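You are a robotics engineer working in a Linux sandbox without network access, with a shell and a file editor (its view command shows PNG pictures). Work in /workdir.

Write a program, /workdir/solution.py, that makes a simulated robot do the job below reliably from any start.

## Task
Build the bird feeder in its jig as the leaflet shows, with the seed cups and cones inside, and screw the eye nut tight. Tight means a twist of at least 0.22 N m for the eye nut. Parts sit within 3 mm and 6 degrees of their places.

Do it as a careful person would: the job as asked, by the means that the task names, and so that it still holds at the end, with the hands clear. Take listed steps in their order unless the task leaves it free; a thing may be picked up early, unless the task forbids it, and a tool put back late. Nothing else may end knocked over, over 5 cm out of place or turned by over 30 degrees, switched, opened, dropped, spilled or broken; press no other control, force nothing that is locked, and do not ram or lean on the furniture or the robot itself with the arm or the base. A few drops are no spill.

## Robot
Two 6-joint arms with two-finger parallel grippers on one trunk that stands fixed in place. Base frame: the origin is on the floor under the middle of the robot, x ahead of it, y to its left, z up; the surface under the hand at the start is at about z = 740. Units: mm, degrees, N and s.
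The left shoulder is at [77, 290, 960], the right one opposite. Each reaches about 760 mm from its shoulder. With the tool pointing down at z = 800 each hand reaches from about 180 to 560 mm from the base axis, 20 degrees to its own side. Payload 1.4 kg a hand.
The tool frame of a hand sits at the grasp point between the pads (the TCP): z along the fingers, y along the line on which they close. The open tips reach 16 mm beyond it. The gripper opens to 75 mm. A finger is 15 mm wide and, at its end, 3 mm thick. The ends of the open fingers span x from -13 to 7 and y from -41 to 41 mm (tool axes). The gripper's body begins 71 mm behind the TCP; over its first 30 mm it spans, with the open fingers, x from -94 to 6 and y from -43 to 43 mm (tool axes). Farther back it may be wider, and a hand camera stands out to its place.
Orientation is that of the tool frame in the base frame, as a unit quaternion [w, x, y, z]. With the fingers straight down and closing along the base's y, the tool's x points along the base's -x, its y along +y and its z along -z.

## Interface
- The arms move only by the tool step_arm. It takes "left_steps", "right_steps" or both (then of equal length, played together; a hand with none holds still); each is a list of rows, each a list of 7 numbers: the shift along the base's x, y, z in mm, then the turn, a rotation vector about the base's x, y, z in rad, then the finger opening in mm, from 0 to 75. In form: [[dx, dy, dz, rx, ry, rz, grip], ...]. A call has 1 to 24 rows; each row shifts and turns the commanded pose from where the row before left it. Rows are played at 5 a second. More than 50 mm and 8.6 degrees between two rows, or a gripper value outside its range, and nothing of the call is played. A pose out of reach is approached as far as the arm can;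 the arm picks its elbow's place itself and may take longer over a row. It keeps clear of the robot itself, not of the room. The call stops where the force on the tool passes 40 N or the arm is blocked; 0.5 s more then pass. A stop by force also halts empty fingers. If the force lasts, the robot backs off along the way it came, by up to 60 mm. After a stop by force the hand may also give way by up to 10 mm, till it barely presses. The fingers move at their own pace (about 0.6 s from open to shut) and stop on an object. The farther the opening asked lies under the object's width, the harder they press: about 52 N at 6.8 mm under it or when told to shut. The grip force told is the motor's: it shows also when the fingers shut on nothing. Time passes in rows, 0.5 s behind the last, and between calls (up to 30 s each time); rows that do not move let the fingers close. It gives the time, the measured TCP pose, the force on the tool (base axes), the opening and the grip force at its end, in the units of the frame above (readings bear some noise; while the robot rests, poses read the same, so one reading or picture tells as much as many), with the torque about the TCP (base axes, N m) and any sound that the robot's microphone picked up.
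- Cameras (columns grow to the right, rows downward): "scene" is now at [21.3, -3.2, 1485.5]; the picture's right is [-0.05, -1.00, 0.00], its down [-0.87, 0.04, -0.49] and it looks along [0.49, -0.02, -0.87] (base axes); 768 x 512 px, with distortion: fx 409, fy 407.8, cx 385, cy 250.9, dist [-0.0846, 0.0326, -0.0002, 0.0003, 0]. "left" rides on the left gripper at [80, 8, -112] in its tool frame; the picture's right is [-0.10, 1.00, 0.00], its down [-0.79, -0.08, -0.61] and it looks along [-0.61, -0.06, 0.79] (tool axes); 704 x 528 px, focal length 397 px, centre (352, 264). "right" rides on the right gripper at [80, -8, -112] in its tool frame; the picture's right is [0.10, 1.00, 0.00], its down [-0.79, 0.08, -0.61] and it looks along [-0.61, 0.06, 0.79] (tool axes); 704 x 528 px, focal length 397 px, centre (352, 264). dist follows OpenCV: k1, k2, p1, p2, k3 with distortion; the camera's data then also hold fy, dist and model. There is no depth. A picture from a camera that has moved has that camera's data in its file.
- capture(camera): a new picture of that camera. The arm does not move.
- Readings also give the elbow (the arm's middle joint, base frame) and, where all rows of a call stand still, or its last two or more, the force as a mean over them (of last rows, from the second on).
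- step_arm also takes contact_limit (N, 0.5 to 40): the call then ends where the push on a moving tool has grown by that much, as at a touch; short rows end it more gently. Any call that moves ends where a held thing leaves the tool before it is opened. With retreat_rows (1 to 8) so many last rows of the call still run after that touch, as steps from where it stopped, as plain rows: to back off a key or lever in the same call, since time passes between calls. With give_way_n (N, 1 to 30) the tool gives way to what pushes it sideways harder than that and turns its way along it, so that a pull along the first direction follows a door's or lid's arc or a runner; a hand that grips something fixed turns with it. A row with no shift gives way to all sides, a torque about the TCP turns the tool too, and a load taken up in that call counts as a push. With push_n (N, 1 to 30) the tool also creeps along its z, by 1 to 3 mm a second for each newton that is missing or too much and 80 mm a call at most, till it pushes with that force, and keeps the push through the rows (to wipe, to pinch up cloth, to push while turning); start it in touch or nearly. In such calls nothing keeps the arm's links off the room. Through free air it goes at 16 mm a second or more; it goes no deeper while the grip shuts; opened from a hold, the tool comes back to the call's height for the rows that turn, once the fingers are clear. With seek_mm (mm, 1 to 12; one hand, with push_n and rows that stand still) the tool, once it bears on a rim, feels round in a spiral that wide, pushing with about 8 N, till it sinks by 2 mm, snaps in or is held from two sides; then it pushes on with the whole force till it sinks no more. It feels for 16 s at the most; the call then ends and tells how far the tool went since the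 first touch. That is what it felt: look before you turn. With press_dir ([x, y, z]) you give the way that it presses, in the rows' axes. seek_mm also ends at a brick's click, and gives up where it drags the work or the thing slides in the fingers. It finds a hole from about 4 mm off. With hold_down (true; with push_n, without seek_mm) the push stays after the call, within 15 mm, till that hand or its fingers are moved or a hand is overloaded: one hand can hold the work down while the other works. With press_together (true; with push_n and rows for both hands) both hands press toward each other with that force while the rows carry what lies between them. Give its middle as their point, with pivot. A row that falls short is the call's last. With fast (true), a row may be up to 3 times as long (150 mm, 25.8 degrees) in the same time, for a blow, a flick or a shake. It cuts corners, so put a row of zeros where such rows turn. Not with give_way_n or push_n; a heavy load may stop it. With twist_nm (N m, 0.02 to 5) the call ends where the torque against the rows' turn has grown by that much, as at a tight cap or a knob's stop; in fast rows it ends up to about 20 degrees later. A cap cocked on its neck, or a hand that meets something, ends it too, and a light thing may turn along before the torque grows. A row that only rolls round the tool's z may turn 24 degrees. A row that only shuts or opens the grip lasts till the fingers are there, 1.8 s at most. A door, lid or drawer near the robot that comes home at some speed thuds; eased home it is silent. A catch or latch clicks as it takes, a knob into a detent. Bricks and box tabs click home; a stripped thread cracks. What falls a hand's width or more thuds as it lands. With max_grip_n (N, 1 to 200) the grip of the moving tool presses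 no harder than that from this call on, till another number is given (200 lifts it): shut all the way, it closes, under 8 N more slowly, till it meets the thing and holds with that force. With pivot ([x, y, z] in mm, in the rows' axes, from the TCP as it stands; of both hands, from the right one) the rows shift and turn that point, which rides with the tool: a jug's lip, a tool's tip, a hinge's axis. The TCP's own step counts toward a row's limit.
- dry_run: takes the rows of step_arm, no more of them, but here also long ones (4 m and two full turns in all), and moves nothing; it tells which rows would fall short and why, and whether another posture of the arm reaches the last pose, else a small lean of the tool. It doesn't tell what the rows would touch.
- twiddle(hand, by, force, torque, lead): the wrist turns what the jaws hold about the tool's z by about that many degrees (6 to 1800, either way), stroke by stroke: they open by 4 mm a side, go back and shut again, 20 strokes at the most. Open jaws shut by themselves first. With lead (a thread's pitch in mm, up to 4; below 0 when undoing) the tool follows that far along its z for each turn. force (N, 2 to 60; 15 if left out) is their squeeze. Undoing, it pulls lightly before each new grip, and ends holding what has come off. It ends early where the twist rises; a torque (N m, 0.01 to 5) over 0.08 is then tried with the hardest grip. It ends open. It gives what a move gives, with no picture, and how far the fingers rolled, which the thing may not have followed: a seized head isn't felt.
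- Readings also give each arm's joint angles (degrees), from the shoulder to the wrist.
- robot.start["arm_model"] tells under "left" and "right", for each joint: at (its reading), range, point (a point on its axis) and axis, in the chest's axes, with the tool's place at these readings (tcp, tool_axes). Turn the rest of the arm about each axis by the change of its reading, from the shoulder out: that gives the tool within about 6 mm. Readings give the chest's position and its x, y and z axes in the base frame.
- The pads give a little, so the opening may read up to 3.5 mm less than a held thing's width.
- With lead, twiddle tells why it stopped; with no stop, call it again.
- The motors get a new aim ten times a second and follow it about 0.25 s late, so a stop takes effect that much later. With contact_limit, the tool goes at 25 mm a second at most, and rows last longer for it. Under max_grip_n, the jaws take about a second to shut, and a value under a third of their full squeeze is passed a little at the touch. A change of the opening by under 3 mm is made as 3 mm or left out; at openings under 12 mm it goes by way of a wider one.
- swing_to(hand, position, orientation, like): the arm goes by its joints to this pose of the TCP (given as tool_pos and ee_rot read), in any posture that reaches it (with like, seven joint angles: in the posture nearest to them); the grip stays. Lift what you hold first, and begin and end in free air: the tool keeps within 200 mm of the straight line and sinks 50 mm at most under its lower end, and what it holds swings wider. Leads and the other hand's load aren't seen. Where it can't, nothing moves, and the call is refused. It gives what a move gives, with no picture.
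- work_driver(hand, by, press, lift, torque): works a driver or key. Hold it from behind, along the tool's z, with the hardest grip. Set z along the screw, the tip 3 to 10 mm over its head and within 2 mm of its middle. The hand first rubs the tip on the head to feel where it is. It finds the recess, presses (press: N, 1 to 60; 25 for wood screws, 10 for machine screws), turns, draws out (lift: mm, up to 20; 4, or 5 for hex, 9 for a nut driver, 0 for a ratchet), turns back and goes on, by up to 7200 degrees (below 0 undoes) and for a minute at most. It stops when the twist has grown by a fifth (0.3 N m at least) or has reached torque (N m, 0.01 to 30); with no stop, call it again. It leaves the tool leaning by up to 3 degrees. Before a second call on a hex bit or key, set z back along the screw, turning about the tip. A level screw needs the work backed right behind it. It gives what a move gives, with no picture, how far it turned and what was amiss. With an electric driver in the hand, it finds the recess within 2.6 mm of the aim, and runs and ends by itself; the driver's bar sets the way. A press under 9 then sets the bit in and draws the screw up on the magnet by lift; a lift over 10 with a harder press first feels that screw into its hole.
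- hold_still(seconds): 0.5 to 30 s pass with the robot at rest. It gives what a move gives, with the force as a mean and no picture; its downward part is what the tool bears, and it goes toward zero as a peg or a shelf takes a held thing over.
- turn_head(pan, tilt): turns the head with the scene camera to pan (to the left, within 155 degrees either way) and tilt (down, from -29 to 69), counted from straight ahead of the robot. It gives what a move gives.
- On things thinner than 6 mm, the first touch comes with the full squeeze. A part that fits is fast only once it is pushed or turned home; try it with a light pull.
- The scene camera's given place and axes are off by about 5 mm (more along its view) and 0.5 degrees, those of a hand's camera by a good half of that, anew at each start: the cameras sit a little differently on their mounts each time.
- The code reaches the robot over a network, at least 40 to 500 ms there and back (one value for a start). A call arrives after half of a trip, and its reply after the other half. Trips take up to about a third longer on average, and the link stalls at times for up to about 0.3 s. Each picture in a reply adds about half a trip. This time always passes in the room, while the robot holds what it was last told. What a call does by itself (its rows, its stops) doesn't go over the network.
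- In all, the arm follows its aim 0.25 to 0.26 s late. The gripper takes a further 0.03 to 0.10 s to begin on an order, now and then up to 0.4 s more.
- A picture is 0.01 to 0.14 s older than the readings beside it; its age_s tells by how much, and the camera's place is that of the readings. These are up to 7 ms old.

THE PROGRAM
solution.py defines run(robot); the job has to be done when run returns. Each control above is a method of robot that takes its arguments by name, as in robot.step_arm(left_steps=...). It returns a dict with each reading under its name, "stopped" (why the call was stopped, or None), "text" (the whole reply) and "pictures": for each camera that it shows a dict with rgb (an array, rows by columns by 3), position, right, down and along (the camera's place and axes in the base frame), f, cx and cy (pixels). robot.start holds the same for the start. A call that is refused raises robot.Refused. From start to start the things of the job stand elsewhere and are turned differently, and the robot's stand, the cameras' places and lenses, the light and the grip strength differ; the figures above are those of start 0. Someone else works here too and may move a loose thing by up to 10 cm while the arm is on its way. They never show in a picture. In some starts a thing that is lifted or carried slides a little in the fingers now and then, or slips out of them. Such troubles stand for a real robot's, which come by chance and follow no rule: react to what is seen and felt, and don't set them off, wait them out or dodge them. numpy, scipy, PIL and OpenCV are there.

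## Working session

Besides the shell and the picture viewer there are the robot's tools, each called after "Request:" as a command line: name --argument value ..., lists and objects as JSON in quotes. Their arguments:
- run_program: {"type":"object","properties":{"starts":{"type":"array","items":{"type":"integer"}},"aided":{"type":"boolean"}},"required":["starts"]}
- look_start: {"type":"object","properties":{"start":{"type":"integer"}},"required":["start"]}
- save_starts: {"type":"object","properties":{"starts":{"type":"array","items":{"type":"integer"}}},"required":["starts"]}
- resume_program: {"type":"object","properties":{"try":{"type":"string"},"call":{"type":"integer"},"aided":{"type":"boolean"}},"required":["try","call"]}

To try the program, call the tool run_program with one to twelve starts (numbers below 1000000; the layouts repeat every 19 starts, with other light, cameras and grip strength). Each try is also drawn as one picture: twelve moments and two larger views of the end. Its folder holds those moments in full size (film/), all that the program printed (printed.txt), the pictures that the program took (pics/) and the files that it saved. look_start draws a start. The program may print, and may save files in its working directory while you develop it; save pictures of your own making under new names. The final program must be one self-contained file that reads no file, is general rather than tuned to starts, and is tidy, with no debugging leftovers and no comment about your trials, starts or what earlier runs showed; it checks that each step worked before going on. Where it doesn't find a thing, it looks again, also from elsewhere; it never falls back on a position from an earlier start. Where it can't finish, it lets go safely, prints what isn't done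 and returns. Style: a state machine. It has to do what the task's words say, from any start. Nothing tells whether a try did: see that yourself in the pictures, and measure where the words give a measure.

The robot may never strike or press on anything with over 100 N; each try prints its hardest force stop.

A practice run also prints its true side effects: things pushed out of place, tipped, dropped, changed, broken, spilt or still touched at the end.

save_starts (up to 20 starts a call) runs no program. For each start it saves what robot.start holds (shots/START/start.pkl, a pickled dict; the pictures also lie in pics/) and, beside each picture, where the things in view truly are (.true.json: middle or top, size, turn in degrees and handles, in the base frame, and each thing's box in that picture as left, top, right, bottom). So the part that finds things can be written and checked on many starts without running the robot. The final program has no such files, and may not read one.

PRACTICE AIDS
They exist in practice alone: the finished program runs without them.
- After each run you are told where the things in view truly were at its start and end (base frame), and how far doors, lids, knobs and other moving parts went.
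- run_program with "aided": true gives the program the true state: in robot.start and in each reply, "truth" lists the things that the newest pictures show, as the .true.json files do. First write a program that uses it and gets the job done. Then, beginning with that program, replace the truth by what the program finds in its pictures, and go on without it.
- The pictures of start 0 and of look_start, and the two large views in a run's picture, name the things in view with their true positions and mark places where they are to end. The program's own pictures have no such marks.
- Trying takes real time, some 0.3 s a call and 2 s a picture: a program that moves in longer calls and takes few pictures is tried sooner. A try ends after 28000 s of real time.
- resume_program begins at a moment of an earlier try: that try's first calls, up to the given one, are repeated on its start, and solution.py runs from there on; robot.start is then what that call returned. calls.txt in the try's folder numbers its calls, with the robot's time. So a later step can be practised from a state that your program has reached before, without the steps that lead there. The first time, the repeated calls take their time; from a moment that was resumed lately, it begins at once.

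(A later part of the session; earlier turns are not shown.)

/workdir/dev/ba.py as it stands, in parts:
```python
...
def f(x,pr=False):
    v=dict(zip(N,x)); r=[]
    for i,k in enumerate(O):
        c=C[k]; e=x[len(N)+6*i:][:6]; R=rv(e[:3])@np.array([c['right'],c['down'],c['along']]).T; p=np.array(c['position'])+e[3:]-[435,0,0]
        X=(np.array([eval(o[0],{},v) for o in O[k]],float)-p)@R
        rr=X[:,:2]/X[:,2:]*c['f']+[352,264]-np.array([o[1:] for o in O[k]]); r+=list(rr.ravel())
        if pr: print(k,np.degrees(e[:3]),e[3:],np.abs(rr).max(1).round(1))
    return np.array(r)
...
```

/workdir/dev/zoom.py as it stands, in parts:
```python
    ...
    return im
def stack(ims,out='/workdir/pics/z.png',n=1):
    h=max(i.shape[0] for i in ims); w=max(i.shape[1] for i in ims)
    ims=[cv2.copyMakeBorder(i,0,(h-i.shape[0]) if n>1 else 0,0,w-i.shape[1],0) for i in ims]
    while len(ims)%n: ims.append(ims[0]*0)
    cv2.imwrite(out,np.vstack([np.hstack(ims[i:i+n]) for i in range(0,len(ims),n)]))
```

```bash
mkdir -p /workdir/src; cd /workdir; cat > src/a_head.py <<'EOF'
"""Builds the bird feeder in its jig, step by step as the leaflet shows."""
import itertools
from dataclasses import dataclass, field

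import cv2
import numpy as np
from scipy.spatial import ConvexHull, cKDTree
from scipy.spatial.transform import Rotation

HANDS = ("left", "right")
X, Y, Z = np.eye(3)
RNG = np.random.default_rng(1)


# ---------------------------------------------------------------- poses (4 x 4, mm)

def unit(v):
    return v / np.maximum(np.linalg.norm(v, axis=-1, keepdims=True), 1e-9)


def rotation(vector):
    return cv2.Rodrigues(np.asarray(vector, float))[0]


def rotation_vector(matrix):
    return Rotation.from_matrix(matrix, ).as_rotvec()


def frame(position=(0, 0, 0), axes=None):
    pose = np.eye(4)
    pose[:3, 3] = position
    if axes is not None:
        pose[:3, :3] = axes
    return pose


def shift(x=0.0, y=0.0, z=0.0):
    return frame((x, y, z))


def turn(axis, degrees):
    return frame(axes=rotation(axis * np.radians(degrees)))


def inverse(pose):
    return frame(-pose[:3, :3].T @ pose[:3, 3], pose[:3, :3].T)


def apply(pose, points):
    return points @ pose[:3, :3].T + pose[:3, 3]


def nudged(pose, twist):
    """The pose shifted by twist[:3] and turned by twist[3:] about its own origin (base axes)."""
    return frame(pose[:3, 3] + twist[:3], rotation(twist[3:]) @ pose[:3, :3])


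def twist_between(start, end):
    return np.r_[end[:3, 3] - start[:3, 3], rotation_vector(end[:3, :3] @ start[:3, :3].T)]


def gap(a, b):
    """Distance (mm) and angle (degrees) between two poses."""
    twist = twist_between(a, b)
    return np.linalg.norm(twist[:3]), np.degrees(np.linalg.norm(twist[3:]))


def spread(mm, degrees):
    """Covariance of a twist."""
    return np.diag(np.r_[np.ones(3) * mm, np.radians(np.ones(3) * degrees)] ** 2)


def skew(v):
    return np.array([[0, -v[2], v[1]], [v[2], 0, -v[0]], [-v[1], v[0], 0]])


def lever(offset):
    """Maps a twist about one point to the same motion about a point that far off."""
    matrix = np.eye(6)
    matrix[:3, 3:] = -skew(offset)
    return matrix

EOF
sed -i 's/from_matrix(matrix, )/from_matrix(matrix)/' src/a_head.py
cat > src/b_shapes.py <<'EOF'

# ---------------------------------------------------------------- solids

class Convex:
    """The convex hull of some points, with its face planes and edges."""

    def __init__(self, points):
        hull = ConvexHull(np.asarray(points, float))
        self.corners = hull.points[hull.vertices]
        planes = np.unique(hull.equations.round(6), axis=0)
        self.normals, self.offsets = planes[:, :3], planes[:, 3]
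        self.centre = (self.corners.min(0) + self.corners.max(0)) / 2
        self.radius = np.linalg.norm(self.corners - self.centre, axis=1).max()
        self.triangles = hull.points[hull.simplices]
        self.edges = []
        for i, neighbours in enumerate(hull.neighbors):
            for k, j in enumerate(neighbours):
                first, second = hull.equations[i, :3], hull.equations[j, :3]
                if j > i and first @ second < 0.9999:
                    self.edges.append((*np.delete(self.triangles[i], k, 0), first, second))

    def distance(self, points):
        return (points @ self.normals.T + self.offsets).max(-1)

    def span(self, origin, rays):
        """Where the rays enter and leave."""
        slope = rays @ self.normals.T + 1e-12
        reach = -(self.normals @ origin + self.offsets) / slope
        return np.where(slope < 0, reach, -np.inf).max(1), np.where(slope > 0, reach, np.inf).min(1)


def box(xs, ys, zs):
    return Convex(list(itertools.product(xs, ys, zs)))


def slab(outline, half):
    """An outline in x and z, with a thickness along y."""
    return Convex([(x, y, z) for x, z in outline for y in (-half, half)])


def lathe(profile, pose=np.eye(4), sides=24):
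    """A solid of revolution about z, from (radius, height) pairs."""
    angles = np.arange(sides) * 2 * np.pi / sides
    return Convex(apply(pose, np.array([(r * np.cos(a), r * np.sin(a), z) for r, z in profile for a in angles])))


def rod(radius, zs, pose=np.eye(4), sides=16):
    return lathe([(radius, z) for z in zs], pose, sides)


def both(half):
    return -half, half


class Shape:
    """A union of convex pieces, each given as (solid, cuts taken out of it...)."""

    def __init__(self, *pieces, spacing=1.5):
        self.pieces = [piece if isinstance(piece, tuple) else (piece,) for piece in pieces]
        self.corners = np.vstack([piece[0].corners for piece in self.pieces])
        self.centre = (self.corners.min(0) + self.corners.max(0)) / 2
        self.radius = np.linalg.norm(self.corners - self.centre, axis=1).max()
        self.spacing = spacing
        self._outline = self._skin = None

    def distance(self, points):
        nearest = np.full(points.shape[:-1], np.inf)
        for solid, *cuts in self.pieces:
            distance = solid.distance(points)
            for cut in cuts:
                distance = np.maximum(distance, 1e-4 - cut.distance(points))
            nearest = np.minimum(nearest, distance)
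        return nearest

    def cast(self, origin, rays):
        """How far each unit ray goes before it meets the shape."""
        depth = np.full(len(rays), np.inf)
        for solid, *cuts in self.pieces:
            near = rays_near(origin, rays, solid.centre, solid.radius)
            if not len(near):
                continue
            enter, leave = solid.span(origin, rays[near])
            hit = leave > np.maximum(enter, 0)
            near, enter, leave = near[hit], enter[hit], leave[hit]
            spans = [cut.span(origin, rays[near]) for cut in cuts]
            for start, end in spans * 2:
                enter = np.where((start - 0.01 < enter) & (enter < end), end, enter)
            depth[near] = np.minimum(depth[near], np.where(enter < leave - 0.01, enter, np.inf))
        return depth

    @property
    def outline(self):
        """Points along the edges: place, tangent, way out, two face normals, whether round, length."""
        if self._outline is None:
            rows = []
            for piece in self.pieces:
                for solid in piece:
                    for a, b, first, second in solid.edges:
                        smooth = first @ second > 0.88
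                        if smooth and solid is not piece[0]:
                            continue
                        length = np.linalg.norm(b - a)
                        count = int(length / self.spacing + 0.77) or 1
                        rows += [[*(a + (b - a) * (k + 0.5) / count), *((b - a) / length), *first, *second,
                                  smooth, length / count] for k in range(count)]
            rows = np.array(rows)
            place, tangent, first, second = (rows[:, k:k + 3] for k in (0, 3, 6, 9))
            smooth = rows[:, 12] > 0
            angles = (np.arange(24)[:, None, None] + 0.37) * np.pi / 12
            around = np.cos(angles) * first + np.sin(angles) * np.cross(tangent, first)
            outside = self.distance(place + 0.2 * around) > 0
            share = outside.sum(0)
            keep = np.where(smooth, abs(share - 12) <= 3, (share % 24 > 0) & (abs(share - 12) > 1))
            out = unit((around * outside[..., None]).sum(0))
            self._outline = [column[keep] for column in (place, tangent, out, first, second, smooth, rows[:, 13],
                                                         (np.arange(len(rows)) * 0.6180339887) % 1)]
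        return self._outline

    @property
    def skin(self):
        """Points all over the surface, a few mm apart."""
        if self._skin is None:
            points = [self.outline[0]]
            for piece in self.pieces:
                for a, b, c in piece[0].triangles:
                    count = int(np.linalg.norm(np.cross(b - a, c - a)) / (4 * self.spacing ** 2))
                    weights = (np.arange(count)[:, None] * (0.7548776662, 0.5698402910) + 0.5) % 1
                    weights = np.where(weights.sum(1, keepdims=True) > 1, 1 - weights, weights)
                    points.append(a + weights @ np.array([b - a, c - a]))
            points = np.vstack(points)
            points = points[abs(self.distance(points)) < 0.1]
            self._skin = points[np.unique((points / (2 * self.spacing)).round(), axis=0, return_index=True)[1]]
        return self._skin


def rays_near(origin, rays, centre, radius):
    offset = centre - origin
    square = offset @ offset - radius ** 2
    return np.arange(len(rays)) if square <= 0 else np.flatnonzero(rays @ offset > np.sqrt(square))

EOF
cat > dev/model.py <<'EOF'
PAR=dict(bx=70,by=95,sy=78,sx=20.4,sw=6.3,cx=32,cr=15.6,cd=14,py=45,pz=16,pr=2.5,hy=45,hz=-10,hs=5.3,rod=147,rr=3,
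 jx=78,jy=103,jz=-12,jl=25,jm=25,ox=40,oy=25,
 gpi=65.5,gni=58.5,gnb=11,gpt=24,gnt=24,w1=40,w1z=29,w2=34,w2z=41,w3=36,w3z=59,e=55.6,ez=74,et=84,rn=7.5,rz=105,rb=85,p1=49.5,p2=19,pl=9,gr=3,
 grx=76,gry=45,grz=16,sh=78,sr=3.5,bx0=55,bw=4,by0=122,by1=405,pbx=18,pbw=3,pby0=128,pby1=282,
 rn0=71,rn1=85,rnd=9,rbx=35,rbw=8,rby0=-375,rby1=-240,rch=8,rcw=8,mx0=-205,mx1=150,my0=-400,my1=410,
 pgx=-128,pg1=-180,pg2=-250,bn0=71,bn1=85,bnd=5,bh=3.5)
def build(p):
    g=type('P',(),p); S={}
    S['base']=Shape((box(both(g.bx),both(g.by),(-20,0)),
        *[box(both(g.sx),(s*g.sy-g.sw,s*g.sy+g.sw),(-18,0)) for s in both(1)],
        *[rod(g.cr,(-g.cd,0),shift(s*g.cx),32) for s in both(1)],
        *[box((s*g.bx,s*(g.bx-25)),(t*g.hy-g.hs,t*g.hy+g.hs),(g.hz-g.hs,g.hz+g.hs)) for s in both(1) for t in both(1)]),
        rod(g.rr,(0,g.rod)),*[rod(g.pr,(0,g.pz),shift(0,s*g.py)) for s in both(1)])
    def slope(x): return g.et+(g.rz-g.et)*(g.e-x)/(g.e-g.rn)
    ang=np.degrees(np.arctan2(g.rz-g.et,g.e-g.rn)); top=slope(0)
    S['gable']=Shape((box(both(72),both(6),(0,g.gpt)),*[box((s*g.gni,s*g.gpi),both(6),(g.gnb,g.gpt)) for s in both(1)]),
        box(both(20),both(6),(-16,0)),
        slab([(s*x,z) for s in both(1) for x,z in((g.gni,g.gpt),(g.w1,g.w1z))],6),
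        slab([(s*x,z) for s in both(1) for x,z in((g.w1,g.w1z),(g.w2,g.w2z))],6),
        slab([(s*x,z) for s in both(1) for x,z in((g.w2,g.w2z),(g.w3,g.w3z))],6),
        (slab([(s*x,z) for s in both(1) for x,z in((g.w3,g.w3z),(g.e,g.ez),(g.e,g.et),(g.rn,g.rz))],6),box(both(g.rn),both(6),(g.rb,g.rz))),
        *[rod(g.gr,(0,g.pl),shift(s*x,0,slope(x))@turn(Y,s*ang)) for s in both(1) for x in(g.p1,g.p2)])
    S['slat']=Shape((box(both(100),both(16),both(3.5)),*[rod(g.sr,both(3.5),shift(s*g.sh)) for s in both(1)]))
    S['perch']=Shape(box(both(33),both(5),both(5)))
    S['rail']=Shape((box(both(94),both(3),both(13)),*[box((s*g.rn0,s*g.rn1),both(3),(-13,g.rnd-13)) for s in both(1)]))
    S['beam']=Shape((box(both(94),both(7),both(12)),box(both(g.bh),both(g.bh),both(12)),*[box((s*g.bn0,s*g.bn1),both(7),(-12,g.bnd-12)) for s in both(1)]))
    ox,oy=g.ox,g.oy-25
    S['jig']=Shape(box(both(g.jx),both(g.jy),(-30,-20)),
        *[(box((s*(g.jx-g.jl),s*g.jx),(t*(g.jy-g.jm),t*g.jy),(-20,g.jz)),box((s*(g.jx-g.jl),s*g.bx),(t*(g.jy-g.jm),t*g.by),(-20,g.jz))) for s in both(1) for t in both(1)],
        box((ox-g.grx,ox+g.grx),(oy-175-g.gry,oy-175+g.gry),(-30,-14)),
        *[box((ox+s*g.bx0-g.bw,ox+s*g.bx0+g.bw),(g.by0,g.by1),(-30,-22)) for s in both(1)],
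        *[box((ox-168+s*g.pbx-g.pbw,ox-168+s*g.pbx+g.pbw),(g.pby0,g.pby1),(-30,-22)) for s in both(1)],
        *[box((ox+s*g.rbx-g.rbw,ox+s*g.rbx+g.rbw),(g.rby0,g.rby1),(-30,-20)) for s in both(1)],
        *[box((ox+s*g.rbx-g.rbw,ox+s*g.rbx+g.rbw),(oy+y+t*3.5,oy+y+t*g.rcw),(-20,-20+g.rch)) for s in both(1) for t in both(1) for y in(-255,-305)],
        *[rod(2.5,(-30,-16),shift(g.pgx,y)) for y in(g.pg1,g.pg2)])
    S['mat']=Shape(box((g.mx0,g.mx1),(g.my0,g.my1),(-38,-30)),spacing=4)
    B=[('base',np.eye(4)),('jig',np.eye(4)),('mat',np.eye(4))]
    B+=[('gable',shift(ox,oy+y,-14)) for y in(-150,-200)]+[('rail',shift(ox,oy+y,-7)) for y in(-255,-305)]
    B+=[('slat',shift(ox,oy+142+60*i,-18.5)) for i in range(4)]+[('perch',shift(ox-167.7,oy+142+42*i,-17)) for i in range(4)]
    return S,B
EOF
cat > src/e_vision.py <<'EOF'

# ---------------------------------------------------------------- seeing

class Body:
    """A rigid thing: its shape, its pose and the covariance of that pose."""

    def __init__(self, shape, pose, cov=None, traced=True):
        self.shape, self.pose, self.cov, self.traced = shape, pose, cov, traced


class View:
    """One picture, as from a pinhole camera whose pose is x right, y down, z along."""

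    BINS = 8

    def __init__(self, picture):
        self.focal = np.array([picture["f"], picture.get("fy", picture["f"])], float)
        self.middle = np.array([picture["cx"], picture["cy"]], float)
        image = np.ascontiguousarray(picture["rgb"]).astype(np.float32)
        if "dist" in picture:
            matrix = np.array([[self.focal[0], 0, self.middle[0]], [0, self.focal[1], self.middle[1]], [0, 0, 1]])
            image = cv2.undistort(image, matrix, np.array(picture["dist"], float))
        self.rgb = image
        self.size = np.array(image.shape[1::-1])
        axes = Rotation.from_matrix(np.array([picture[k] for k in ("right", "down", "along")]).T).as_matrix()
        self.pose = frame(picture["position"], axes)
        self.told = self.pose.copy()
        self.cov = None
        self.channels = cv2.GaussianBlur(image @ np.float32([[0.33, 0.9, -0.45], [0.34, -0.9, -0.45], [0.33, 0, 0.9]]),
                                         (0, 0), 0.7)
        self._maps = {}

    def project(self, points):
        local = (points - self.pose[:3, 3]) @ self.pose[:3, :3]
        return local[..., :2] / np.maximum(local[..., 2:], 1e-3) * self.focal + self.middle

    def rays(self, pixels):
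        flat = (np.atleast_2d(pixels) - self.middle) / self.focal
        return unit(np.c_[flat, np.ones(len(flat))] @ self.pose[:3, :3].T)

    def on_plane(self, pixels, height):
        rays = self.rays(pixels)
        return self.pose[:3, 3] + rays * ((height - self.pose[2, 3]) / rays[:, 2:])

    def inside(self, pixels, margin=4):
        return ((pixels > margin) & (pixels < self.size - margin)).all(-1)

    def pixel_motion(self, points):
        """How the points' pixels move as the points move: n x 2 x 3."""
        local = (points - self.pose[:3, 3]) @ self.pose[:3, :3]
        axes = self.pose[:3, :3].T
        return (axes[None, :2] - (local[:, :2] / local[:, 2:])[:, :, None] * axes[2]) \
            * (self.focal[None, :, None] / local[:, 2, None, None])

    def sample(self, image, pixels):
        flat = pixels.reshape(-1, pixels.shape[-2], 2).astype(np.float32) if pixels.ndim > 2 \
            else pixels[:, None].astype(np.float32)
        return cv2.remap(image, flat, None, cv2.INTER_LINEAR, borderMode=cv2.BORDER_REPLICATE) \
            .reshape(*pixels.shape[:-1], -1)

    def edge_map(self, blur):
        """For each edge direction, how much edge lies near each pixel, less what is common there."""
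        if not self._maps:
            smooth = cv2.GaussianBlur(self.channels, (0, 0), 0.7)
            gx, gy = cv2.Sobel(smooth, cv2.CV_32F, 1, 0, scale=0.125), cv2.Sobel(smooth, cv2.CV_32F, 0, 1, scale=0.125)
            ones = np.ones(3, np.float32)
            xx, yy, xy = (gx * gx) @ ones, (gy * gy) @ ones, (gx * gy) @ ones
            contrast = np.sqrt(xx + yy) / (smooth[..., 0] + 25)
            contrast = np.maximum(contrast - 0.8 * cv2.GaussianBlur(np.minimum(contrast, 0.04), (0, 0), 3), 0)
            strength = contrast / (contrast + 0.02)
            angle = np.arctan2(2 * xy, xx - yy)
            self._maps[0] = [strength * np.maximum(np.cos(angle - 2 * np.pi * k / self.BINS), 0) ** 3
                             for k in range(self.BINS)]
        if blur not in self._maps:
            self._maps[blur] = np.array([cv2.GaussianBlur(layer, (0, 0), blur) for layer in self._maps[0]]) * np.sqrt(blur)
        return self._maps[blur]

    def cast(self, rays, bodies):
        """Depth along each ray and the index of the body that it meets first (-1 for none)."""
        depth, owner = np.full(len(rays), np.inf), np.full(len(rays), -1)
        for index, body in enumerate(bodies):
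            origin = (self.pose[:3, 3] - body.pose[:3, 3]) @ body.pose[:3, :3]
            near = rays_near(self.pose[:3, 3], rays, apply(body.pose, body.shape.centre), body.shape.radius)
            if len(near):
                found = body.shape.cast(origin, rays[near] @ body.pose[:3, :3])
                first = found < depth[near]
                depth[near[first]], owner[near[first]] = found[first], index
        return depth, owner


class Trace:
    """The model edges that a view should show, as points in their bodies' frames."""

    def __init__(self, view, bodies, traced=None, pitch=4.0):
        self.view, self.bodies = view, bodies
        eye, columns = view.pose[:3, 3], []
        for index, body in enumerate(bodies):
            if not (body.traced if traced is None else body in traced):
                continue
            place, tangent, out, first, second, smooth, length, rank = body.shape.outline
            sight = place - (eye - body.pose[:3, 3]) @ body.pose[:3, :3]
            distance = np.linalg.norm(sight, axis=1)
            seen = length * np.linalg.norm(np.cross(tangent, sight), axis=1) * view.focal[0] / distance ** 2
            keep = (rank * pitch < seen) & (~smooth | ((first * sight).sum(1) * (second * sight).sum(1) < 0))
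            keep &= view.inside(view.project(apply(body.pose, place)))
            columns.append(np.c_[place[keep], tangent[keep], apply(body.pose, place[keep] + 0.3 * out[keep]),
                                 np.full(keep.sum(), index)])
        table = np.vstack(columns + [np.zeros((0, 10))])
        sight = table[:, 6:9] - eye
        table = table[view.cast(unit(sight), bodies)[0] > np.linalg.norm(sight, axis=1) - 0.2]
        self.place, self.tangent, self.owner = table[:, :3], table[:, 3:6], table[:, 9].astype(int)
        self.update()

    def update(self):
        poses = np.array([body.pose for body in self.bodies])[self.owner]
        self.points = np.einsum("nij,nj->ni", poses[:, :3, :3], self.place) + poses[:, :3, 3]
        self.pixels = self.view.project(self.points)
        self.motion = self.view.pixel_motion(self.points)
        self.along = unit(np.einsum("nij,njk,nk->ni", self.motion, poses[:, :3, :3], self.tangent))
        self.across = self.along[:, ::-1] * (-1, 1)

    def of(self, bodies):
        return np.isin(self.owner, [i for i, body in enumerate(self.bodies) if body in bodies])

    def jacobian(self, origin):
        """Pixel motion for a twist of the points about the origin: n x 2 x 6."""
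        return np.concatenate([self.motion, np.cross((self.points - origin)[:, None], self.motion)], axis=2)

    def measure(self, reach):
        """Finds the picture's edges across each model edge: their offsets and how clear they are."""
        steps = np.arange(-reach - 2, reach + 3)
        grid = self.pixels[:, None] + steps[:, None] * self.across[:, None]
        profile = sum(self.view.sample(self.view.channels, grid + k * self.along[:, None]) for k in (-1.5, 0, 1.5)) / 3
        slope = np.linalg.norm(profile[:, 2:] - profile[:, :-2], axis=2) / 2
        before, here, after = slope[:, :-2], slope[:, 1:-1], slope[:, 2:]
        contrast = np.maximum(here - 0.6, 0) / (profile[:, 2:-2, 0] + 25)
        self.clarity = np.where((here >= before) & (here > after), contrast ** 2 / (contrast ** 2 + 0.018 ** 2), 0)
        self.offsets = steps[2:-2] + 0.5 * (after - before) / np.maximum(2 * here - before - after, 1e-6)
        self.anchor, self.normal = self.pixels.copy(), self.across.copy()

    def match(self, width):
        """For each point, the offset to the likeliest edge and the weight that it deserves."""
        offsets = self.offsets - ((self.pixels - self.anchor) * self.normal).sum(1)[:, None]
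        likely = self.clarity * np.exp(-0.5 * (offsets / width) ** 2)
        rows, best = np.arange(len(offsets)), likely.argmax(1)
        return offsets[rows, best], likely[rows, best] ** 2 / (likely.sum(1) + 0.05)

    def support(self, bodies=None):
        """How well the picture's edges bear the model out (0 to 1), and over how many points."""
        chosen = np.ones(len(self.owner), bool) if bodies is None else self.of(bodies)
        if not chosen.any():
            return 0.0, 0
        return self.match(1.0)[1][chosen].mean(), int(chosen.sum())


def search(traces, movers, origin, cov, count=1500):
    """The twist about the origin, drawn from cov, that lays the movers' edges best on those of the pictures."""
    root = np.linalg.cholesky(cov + 1e-12 * np.eye(6))
    sets = []
    for trace in traces:
        chosen = np.flatnonzero(trace.of(movers))
        if len(chosen) > 5:
            chosen = chosen[np.linspace(0, len(chosen) - 1, min(len(chosen), 260)).astype(int)]
            angle = np.arctan2(trace.across[chosen, 1], trace.across[chosen, 0])
            sets.append((trace.view, trace.pixels[chosen].astype(np.float32),
                         (trace.jacobian(origin)[chosen] @ root).reshape(-1, 6).astype(np.float32),
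                         (angle / np.pi * View.BINS).round().astype(int) % View.BINS))
    if not sets:
        return np.zeros(6)
    stacked = np.vstack([motion for _, _, motion, _ in sets])
    values, vectors = np.linalg.eigh(2 * stacked.T @ stacked / len(stacked))
    draws = np.vstack([np.zeros(6), 1.2 * RNG.standard_normal((count, 6))])
    widest = np.sqrt(values[-1])
    for blur in [b for b in (8, 4) if widest > 1.5 * b] + [2, 2, 1, 1]:
        score = -0.002 * (draws ** 2).sum(1)
        for view, pixels, motion, bins in sets:
            moved = pixels + (draws.astype(np.float32) @ motion.T).reshape(len(draws), -1, 2) + 0.5
            column = moved[..., 0].astype(int).clip(0, view.size[0] - 1)
            row = moved[..., 1].astype(int).clip(0, view.size[1] - 1)
            score += view.edge_map(blur)[bins, row, column].sum(1) * 2 / len(stacked)
        best = draws[np.argsort(-score)[:count // 40]]
        step = 1 / np.sqrt(values / (0.5 * blur) ** 2 + 4)
        draws = np.vstack([best, np.repeat(best, 20, 0) + (RNG.standard_normal((20 * len(best), 6)) * step) @ vectors.T])
    return root @ best[0]


def adjust(traces, free, widths=(3, 2, 1.4, 1, 0.8, 0.8), ties=(), priors=None):
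    """Moves the free views and bodies till the edges agree; returns the covariance of each.

    A tie (a, b, pose of b in a, covariance) holds two of them together.
    """
    slots = {item: slice(6 * k, 6 * k + 6) for k, item in enumerate(free)}
    priors = priors or {item: item.pose for item in free}
    for trace in traces:
        trace.update()
    traces = [trace for trace in traces if len(trace.owner)]
    for trace in traces:
        trace.measure(int(2.5 * widths[0]) + 1)
    for width in widths:
        information, pull = 1e-9 * np.eye(6 * len(free)), np.zeros(6 * len(free))
        for item, slot in slots.items():
            if item.cov is not None:
                weight = np.linalg.inv(item.cov)
                information[slot, slot] += weight
                pull[slot] += weight @ twist_between(item.pose, priors[item])
        for a, b, relative, cov in ties:
            rows = np.zeros((6, len(pull)))
            rows[:, slots[b]] = np.eye(6)
            if a in slots:
                rows[:, slots[a]] = -lever(b.pose[:3, 3] - a.pose[:3, 3])
            weighted = rows.T @ np.linalg.inv(cov)
            information += weighted @ rows
            pull += weighted @ twist_between(b.pose, a.pose @ relative)
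        for trace in traces:
            offset, weight = trace.match(width)
            rows = np.zeros((len(offset), len(pull)))
            for item, slot in slots.items():
                if item is trace.view or item in trace.bodies:
                    part = np.einsum("ni,nij->nj", trace.normal, trace.jacobian(item.pose[:3, 3]))
                    rows[:, slot] = -part if item is trace.view else part * trace.of([item])[:, None]
            weighted = rows.T * (weight / (1.0 * width) ** 2)
            information += weighted @ rows
            pull += weighted @ offset
        cov = np.linalg.inv(information)
        step = cov @ pull
        for item, slot in slots.items():
            item.pose = nudged(item.pose, step[slot])
        for trace in traces:
            trace.update()
    return {item: cov[slot, slot] for item, slot in slots.items()}

EOF
cat > dev/viz.py <<'EOF'
import json,glob,pickle,time,os,sys
np.set_printoptions(precision=2, suppress=True, linewidth=200)
def load(f):
    c=json.load(open(f[:-4]+'.json')); c['rgb']=cv2.imread(f)[...,::-1]; return c
def overlay(view,bodies,s=2,crop=None,traced=None,pitch=2,label=None):
    tr=Trace(view,bodies,traced,pitch)
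    x0,y0,x1,y1=crop or (0,0,*view.size)
    im=view.rgb[y0:y1,x0:x1,::-1]; im=(im/np.percentile(im,99.5)).clip(0,1)**.8*255
    im=cv2.resize(im.astype(np.uint8),None,fx=s,fy=s,interpolation=cv2.INTER_CUBIC)
    for p in tr.pixels:
        q=((p-(x0,y0)+.5)*s-.5).round().astype(int)
        if 0<=q[0]<im.shape[1] and 0<=q[1]<im.shape[0]: im[q[1],q[0]]=(255,255,0)
    if label: cv2.putText(im,label,(4,14),0,.5,(0,255,255),1)
    return im
def stack(ims,out='/workdir/pics/z.png',n=1):
    h=max(i.shape[0] for i in ims); w=max(i.shape[1] for i in ims)
    ims=[cv2.copyMakeBorder(i,0,(h-i.shape[0]) if n>1 else 0,0,w-i.shape[1],0) for i in ims]
    while len(ims)%n: ims.append(ims[0]*0)
    cv2.imwrite(out,np.vstack([np.hstack(ims[i:i+n]) for i in range(0,len(ims),n)]))
EOF
cat > dev/t2.py <<'EOF'
for f in('src/a_head.py','src/b_shapes.py','src/e_vision.py','dev/model.py','dev/viz.py'): exec(open('/workdir/'+f).read())
t=time.time(); S,B=build(PAR); K=shift(395,-25,778)
bodies=[Body(S[n],K@p) for n,p in B]
for s in S.values(): s.outline
print(time.time()-t,{k:len(s.outline[0]) for k,s in S.items()})
ims=[];out={}
for f in sorted(glob.glob('runs/005_start7/pics/*t.png'))[2:]:
    t=time.time(); v=View(load(f)); 
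    tcp=v.pose[:3,3]-v.pose[:3,2]*20
    v.cov=spread(5,2.2)
    tr=Trace(v,bodies); tw=search([tr],bodies,v.pose[:3,3],v.cov); pri={v:v.pose}
    v.pose=nudged(v.pose,-tw); tr=Trace(v,bodies); c=adjust([tr],[v],priors=pri); tr=Trace(v,bodies); c=adjust([tr],[v],(1.5,1,.8,.8),priors=pri)
    e=twist_between(v.told,v.pose); print(f[-13:],e[:3],np.degrees(e[3:]),np.round(tr.support(),2),np.sqrt(np.diag(c[v]))[:3],round(time.time()-t,2))
    out[f]=v.pose
    ims.append(overlay(v,bodies,1,(0,0,704,300),label=f[-13:]))
pickle.dump(out,open('dev/poses5.pkl','wb'))
stack([ims[i] for i in(0,1,4,7,9,10,17,18,20,21,23,27)],n=2)
EOF
python3 dev/t2.py
```

```text
0.6751093864440918 {'base': 4092, 'gable': 1674, 'slat': 708, 'perch': 232, 'rail': 676, 'beam': 828, 'jig': 6408, 'mat': 1176}
005_right.png [-2.3   0.43  1.15] [-2.81 -0.48 -0.97] [   0.68 1383.  ] [0.16 0.11 0.11] 0.27
007_right.png [-0.03 -4.13  8.1 ] [-2.75 -0.02 -1.09] [   0.64 1528.  ] [0.14 0.15 0.2 ] 0.26
009_right.png [ 1.65 -9.63  4.17] [-2.6   1.5  -1.34] [   0.69 1320.  ] [0.15 0.11 0.19] 0.19
012_right.png [-2.07 -4.89  0.71] [-2.56 -0.5  -1.25] [   0.7 1580. ] [0.08 0.08 0.1 ] 0.18
015_right.png [ 0.21 -5.55 -3.22] [-2.53 -0.99 -1.33] [   0.65 1525.  ] [0.05 0.09 0.08] 0.18
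017_right.png [-2.37 -6.67 -1.46] [-2.31 -0.16 -1.77] [   0.63 1599.  ] [0.04 0.07 0.08] 0.18
021_right.png [-3.22  2.88  6.12] [-1.92  1.03 -0.94] [   0.62 1405.  ] [0.14 0.11 0.1 ] 0.22
025_right.png [-0.07 -5.66  5.2 ] [-1.54  2.26 -0.93] [   0.58 1785.  ] [0.14 0.06 0.12] 0.18
027_right.png [-2.99 -5.87  1.62] [-0.89  2.7  -0.85] [   0.61 1582.  ] [0.14 0.08 0.12] 0.17
029_right.png [-1.53 -2.8   4.13] [-0.49  2.31 -0.85] [   0.47 1882.  ] [0.21 0.09 0.13] 0.19
033_right.png [-2.99  3.98  6.9 ] [-1.29  1.74 -0.84] [   0.58 1433.  ] [0.15 0.15 0.11] 0.17
035_right.png [-4.04  0.3   3.14] [ 0.35  2.41 -1.1 ] [   0.45 1606.  ] [0.22 0.15 0.23] 0.18
038_right.png [11.05  6.41  8.79] [-0.48  3.61 -0.48] [  0.57 574.  ] [0.37 0.36 0.35] 0.14
040_right.png [-2.95  3.78  6.96] [-1.38  1.46 -1.03] [   0.44 1384.  ] [0.2  0.21 0.22] 0.16
042_right.png [-5.41  6.84  5.69] [-0.48  1.82 -1.49] [   0.38 1054.  ] [0.19 0.2  0.31] 0.16
045_right.png [-4.55  2.99  5.74] [-1.49  1.29 -1.12] [   0.37 1498.  ] [0.13 0.15 0.17] 0.18
047_right.png [-1.76 -3.73  3.91] [-2.52 -0.23 -1.11] [   0.49 2060.  ] [0.09 0.1  0.11] 0.18
/052_left.png [ -3.31 -11.36  -1.43] [ 2.35 -3.16  1.57] [   0.68 1359.  ] [0.18 0.13 0.16] 0.18
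/055_left.png [-5.74 -6.93  7.77] [ 3.57 -1.57  1.57] [   0.73 1122.  ] [0.18 0.1  0.23] 0.18
/057_left.png [-5.48 -4.7   5.23] [ 3.12 -0.95  2.19] [  0.68 814.  ] [0.12 0.24 0.3 ] 0.17
/061_left.png [-4.62 -9.46  8.19] [ 3.6  -1.64  1.12] [   0.65 2090.  ] [0.21 0.07 0.12] 0.18
/063_left.png [-0.15 -9.12 -2.66] [ 3.51 -2.2   1.27] [  0.77 990.  ] [0.27 0.21 0.15] 0.16
/065_left.png [ 2.28 -8.52 -1.13] [ 2.35 -2.51  1.9 ] [   0.74 1331.  ] [0.05 0.08 0.07] 0.16
/068_left.png [ 2.36 -8.19 -3.81] [ 3.18 -2.94  1.14] [   0.61 1857.  ] [0.06 0.07 0.08] 0.17
/070_left.png [-3.88 -7.58  5.78] [ 3.07 -2.39  1.62] [   0.62 1923.  ] [0.1  0.06 0.1 ] 0.19
/074_left.png [-1.07 -6.22  8.2 ] [3.52 1.24 0.61] [   0.49 1651.  ] [0.3  0.12 0.27] 0.18
/076_left.png [ 1.77 -4.49  3.69] [2.7  1.72 1.49] [  0.57 429.  ] [0.35 0.36 0.39] 0.15
/079_left.png [ 1.64 -8.05  2.37] [ 3.31 -0.25  1.87] [  0.73 882.  ] [0.12 0.13 0.17] 0.15
```

View /workdir/pics/z.png

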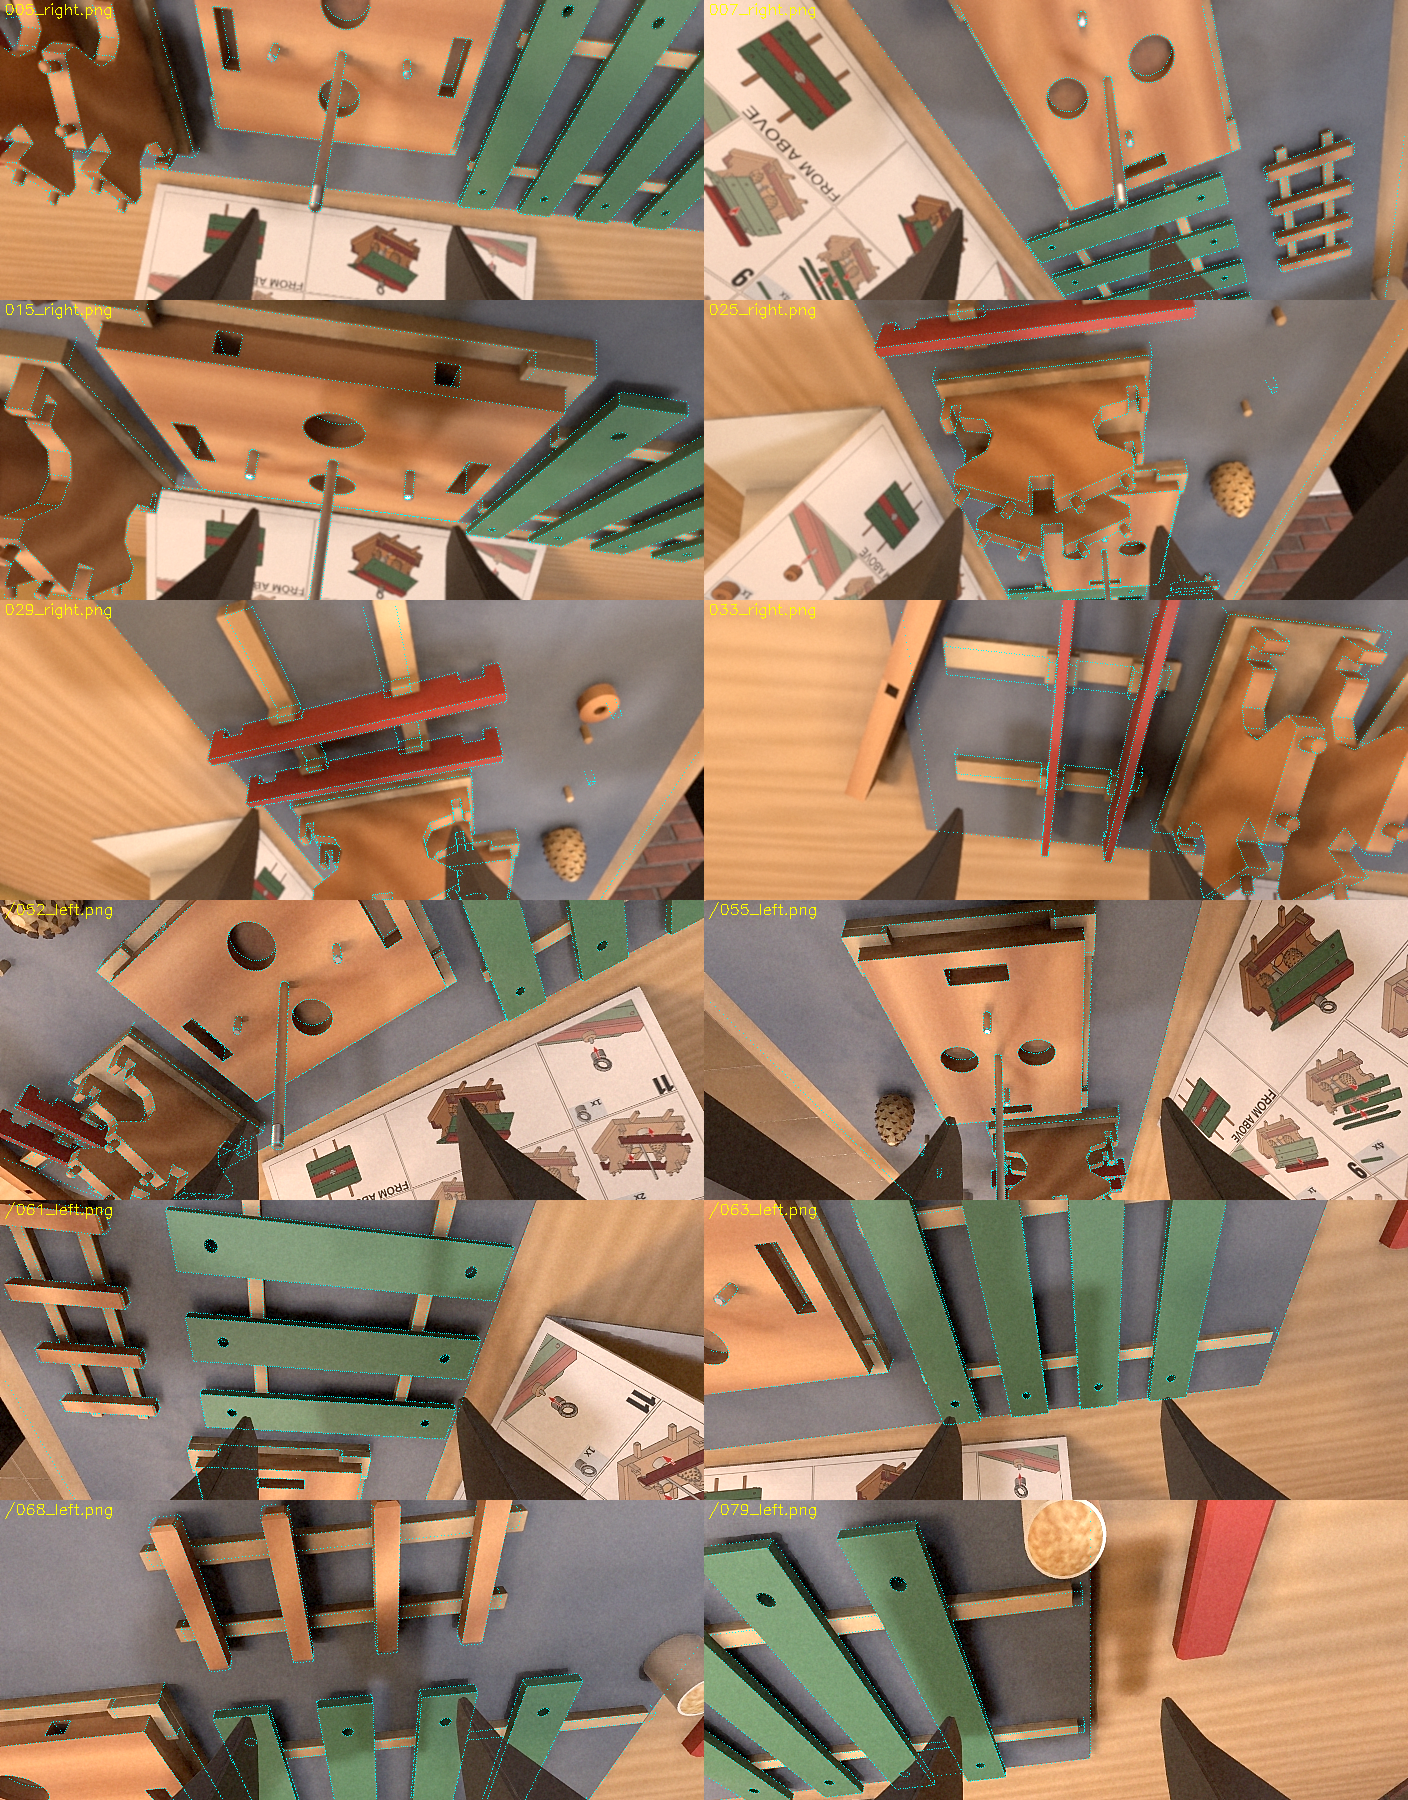

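```bash
cd /workdir; cat > dev/fitpar.py <<'EOF'
for f in('src/a_head.py','src/b_shapes.py','src/e_vision.py','dev/model.py','dev/viz.py'): exec(open('/workdir/'+f).read())
def fitpar(build,par,names,views,poses_of,iters=(4,3,2,1.4,1,1),fixed_views=False,free_bodies=None):
    """views: list of View; poses_of(B,view)-> list of (shape name,pose)"""
    par=dict(par)
    for width in iters:
        S,B=build(par); D={}
        for n in names:
            p=dict(par); p[n]+=.03; S2,B2=build(p); d={}
            for k in S:
                if len(S[k].pieces)==len(S2[k].pieces) and all(np.array_equal(a.corners,b.corners) for u,v in zip(S[k].pieces,S2[k].pieces) for a,b in zip(u,v)): continue
                o=S[k].outline; o2=S2[k].outline
                dist,i=cKDTree(np.c_[o2[0],2*abs(o2[1])]).query(np.c_[o[0],2*abs(o[1])])
                dd=o2[0][i]-o[0]; dd-=o[1]*(dd*o[1]).sum(1)[:,None]; dd[np.linalg.norm(dd,axis=1)>.12]=0; d[k]=dd/.03
            D[n]=(d,B2)
        trees={k:cKDTree(S[k].outline[0]) for k in S}
        H=np.eye(len(names))/3**2; g=np.zeros(len(names)); sup=[]
        for v in views:
            PB=poses_of(B,v); bodies=[Body(S[n],p) for n,p in PB]
            tr=Trace(v,bodies,pitch=3); v.cov=None
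            if not fixed_views: adjust([tr],[v],(2,1.4,1,1))
            tr.measure(int(2.5*width)+1); off,w=tr.match(width); sup.append(tr.support()[0])
            A=np.zeros((len(off),len(names))); m=np.einsum('ni,nij->nj',tr.across,tr.motion)
            idx=np.zeros(len(off),int)
            for j,(n,p) in enumerate(PB):
                s=tr.owner==j
                if s.any(): idx[s]=trees[n].query(tr.place[s])[1]
            for c,n in enumerate(names):
                d,B2=D[n]; PB2=poses_of(B2,v)
                for j,(k,p) in enumerate(PB):
                    s=tr.owner==j
                    if k in d: A[s,c]+=((d[k][idx[s]]@p[:3,:3].T)*m[s]).sum(1)
                    if not np.array_equal(PB2[j][1],p): A[s,c]+=((apply(PB2[j][1],tr.place[s])-tr.points[s])/.03*m[s]).sum(1)
            if not fixed_views:
                C=np.einsum('ni,nij->nj',tr.across,tr.jacobian(v.pose[:3,3])); Cw=C.T*w
                P=np.linalg.solve(Cw@C+1e-6*np.eye(6),Cw); A=A-C@(P@A); off=off-C@(P@off)
            H+=(A.T*w)@A; g+=(A.T*w)@off
        st=np.linalg.solve(H,g); sd=np.sqrt(np.diag(np.linalg.inv(H)))
        for n,s in zip(names,st): par[n]+=s
        print(width,np.mean(sup),abs(st).max(),flush=True)
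    print(', '.join(f'{n}={par[n]:.2f}'+(f'(~{s:.1f})' if s>.25 else '') for n,s in zip(names,sd)))
    return par
EOF
cat > dev/t3.py <<'EOF'
exec(open('/workdir/dev/fitpar.py').read())
PO=pickle.load(open('dev/poses5.pkl','rb')); V={}
for f,p in PO.items():
    v=View(load(f)); v.pose=p; V[f.split('/')[-1][:3]]=v
K=shift(395,-25,778)
def bp(n,px,z): print(n,V[n].on_plane(np.array(px,float),778+z)-K[:3,3])
bp('029',[[216,17],[245,6]],-20); bp('029',[[587,140],[569,199]],-16); bp('029',[[585,126],[566,187]],-30)
bp('033',[[240,40],[243,71],[478,65]],-20);bp('033',[[222,228],[205,120]],-30)
bp('025',[[655,130],[604,245]],-30); bp('025',[[445,60],[231,86]],-14)
EOF
python3 dev/t3.py
```

```text
029 [[  87.68 -375.58  -20.  ]
 [  70.34 -376.27  -20.  ]]
029 [[-114.28 -231.64  -16.  ]
 [-114.5  -161.6   -16.  ]]
029 [[-116.65 -230.43  -30.  ]
 [-115.63 -159.67  -30.  ]]
033 [[  -6.11 -374.29  -20.  ]
 [  11.03 -374.33  -20.  ]
 [  -6.7  -234.44  -20.  ]]
033 [[ 148.14 -408.89  -30.  ]
 [  50.29 -406.87  -30.  ]]
025 [[-222.9  -117.81  -30.  ]
 [-258.25   71.43  -30.  ]]
025 [[ -34.49 -216.13  -14.  ]
 [ 115.44 -215.26  -14.  ]]
```

```bash
cd /workdir; cat > dev/t3.py <<'EOF'
exec(open('/workdir/dev/fitpar.py').read())
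PO=pickle.load(open('dev/poses5.pkl','rb')); V={}
for f,p in PO.items():
    v=View(load(f)); v.pose=p; V[f.split('/')[-1][:3]]=v
K=shift(395,-25,778)
PAR.update(rbx=38,rby1=-235,pgx=-115,pg1=-160,pg2=-230,my0=-408,mx0=-195,gry=41,by1=402,pby1=283,rcw=9)
names=[n for n in PAR if n not in('ox','gnt','bn0','bn1','bnd','bh')]
t=time.time()
p=fitpar(build,PAR,names,list(V.values()),lambda B,v:[(n,K@p) for n,p in B],iters=(4,2.5,1.5,1,1)); print(time.time()-t)
pickle.dump((p,{f:V[f.split('/')[-1][:3]].pose for f in PO}),open('dev/par5.pkl','wb'))
S,B=build(p); bodies=[Body(S[n],K@q) for n,q in B]
stack([overlay(V['025'],bodies,3,(200,0,660,260)),overlay(V['029'],bodies,3,(200,0,660,220))])
EOF
python3 dev/t3.py
```

```text
4 0.6181999720790158 2.839890402411551
2.5 0.6655847314246784 1.6594460308785417
1.5 0.6839487134153377 0.5193915316807977
1 0.6874691515989287 0.2048999644734639
1 0.6892886254633792 0.09835890970510688
bx=70.16, by=95.21, sy=78.01, sx=20.13, sw=6.16, cx=31.99, cr=15.24, cd=14.96, py=45.02, pz=15.61, pr=2.86, hy=44.97, hz=-9.75, hs=5.15, rod=146.65, rr=2.90, jx=78.26, jy=103.11, jz=-12.04, jl=28.04, jm=27.99, oy=24.97, gpi=65.70, gni=58.56, gnb=10.96, gpt=24.44, w1=39.88, w1z=29.22, w2=31.99, w2z=43.28, w3=35.92, w3z=59.38, e=56.00, ez=73.67, et=84.43, rn=7.66, rz=103.91, rb=85.19, p1=49.98, p2=19.36, pl=9.15, gr=2.92, grx=75.29, gry=40.77, grz=16.00(~3.0), sh=78.14, sr=3.50, bx0=55.17, bw=5.02, by0=122.00, by1=399.88, pbx=17.50, pbw=3.84, pby0=125.34, pby1=284.56, rn0=71.20, rn1=85.05, rnd=8.56, rbx=39.99, rbw=8.10, rby0=-375.11, rby1=-235.25, rch=8.96, rcw=9.66, mx0=-189.81, mx1=149.44, my0=-409.54, my1=409.74, pgx=-115.25, pg1=-160.58, pg2=-230.57
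73.29081082344055
```

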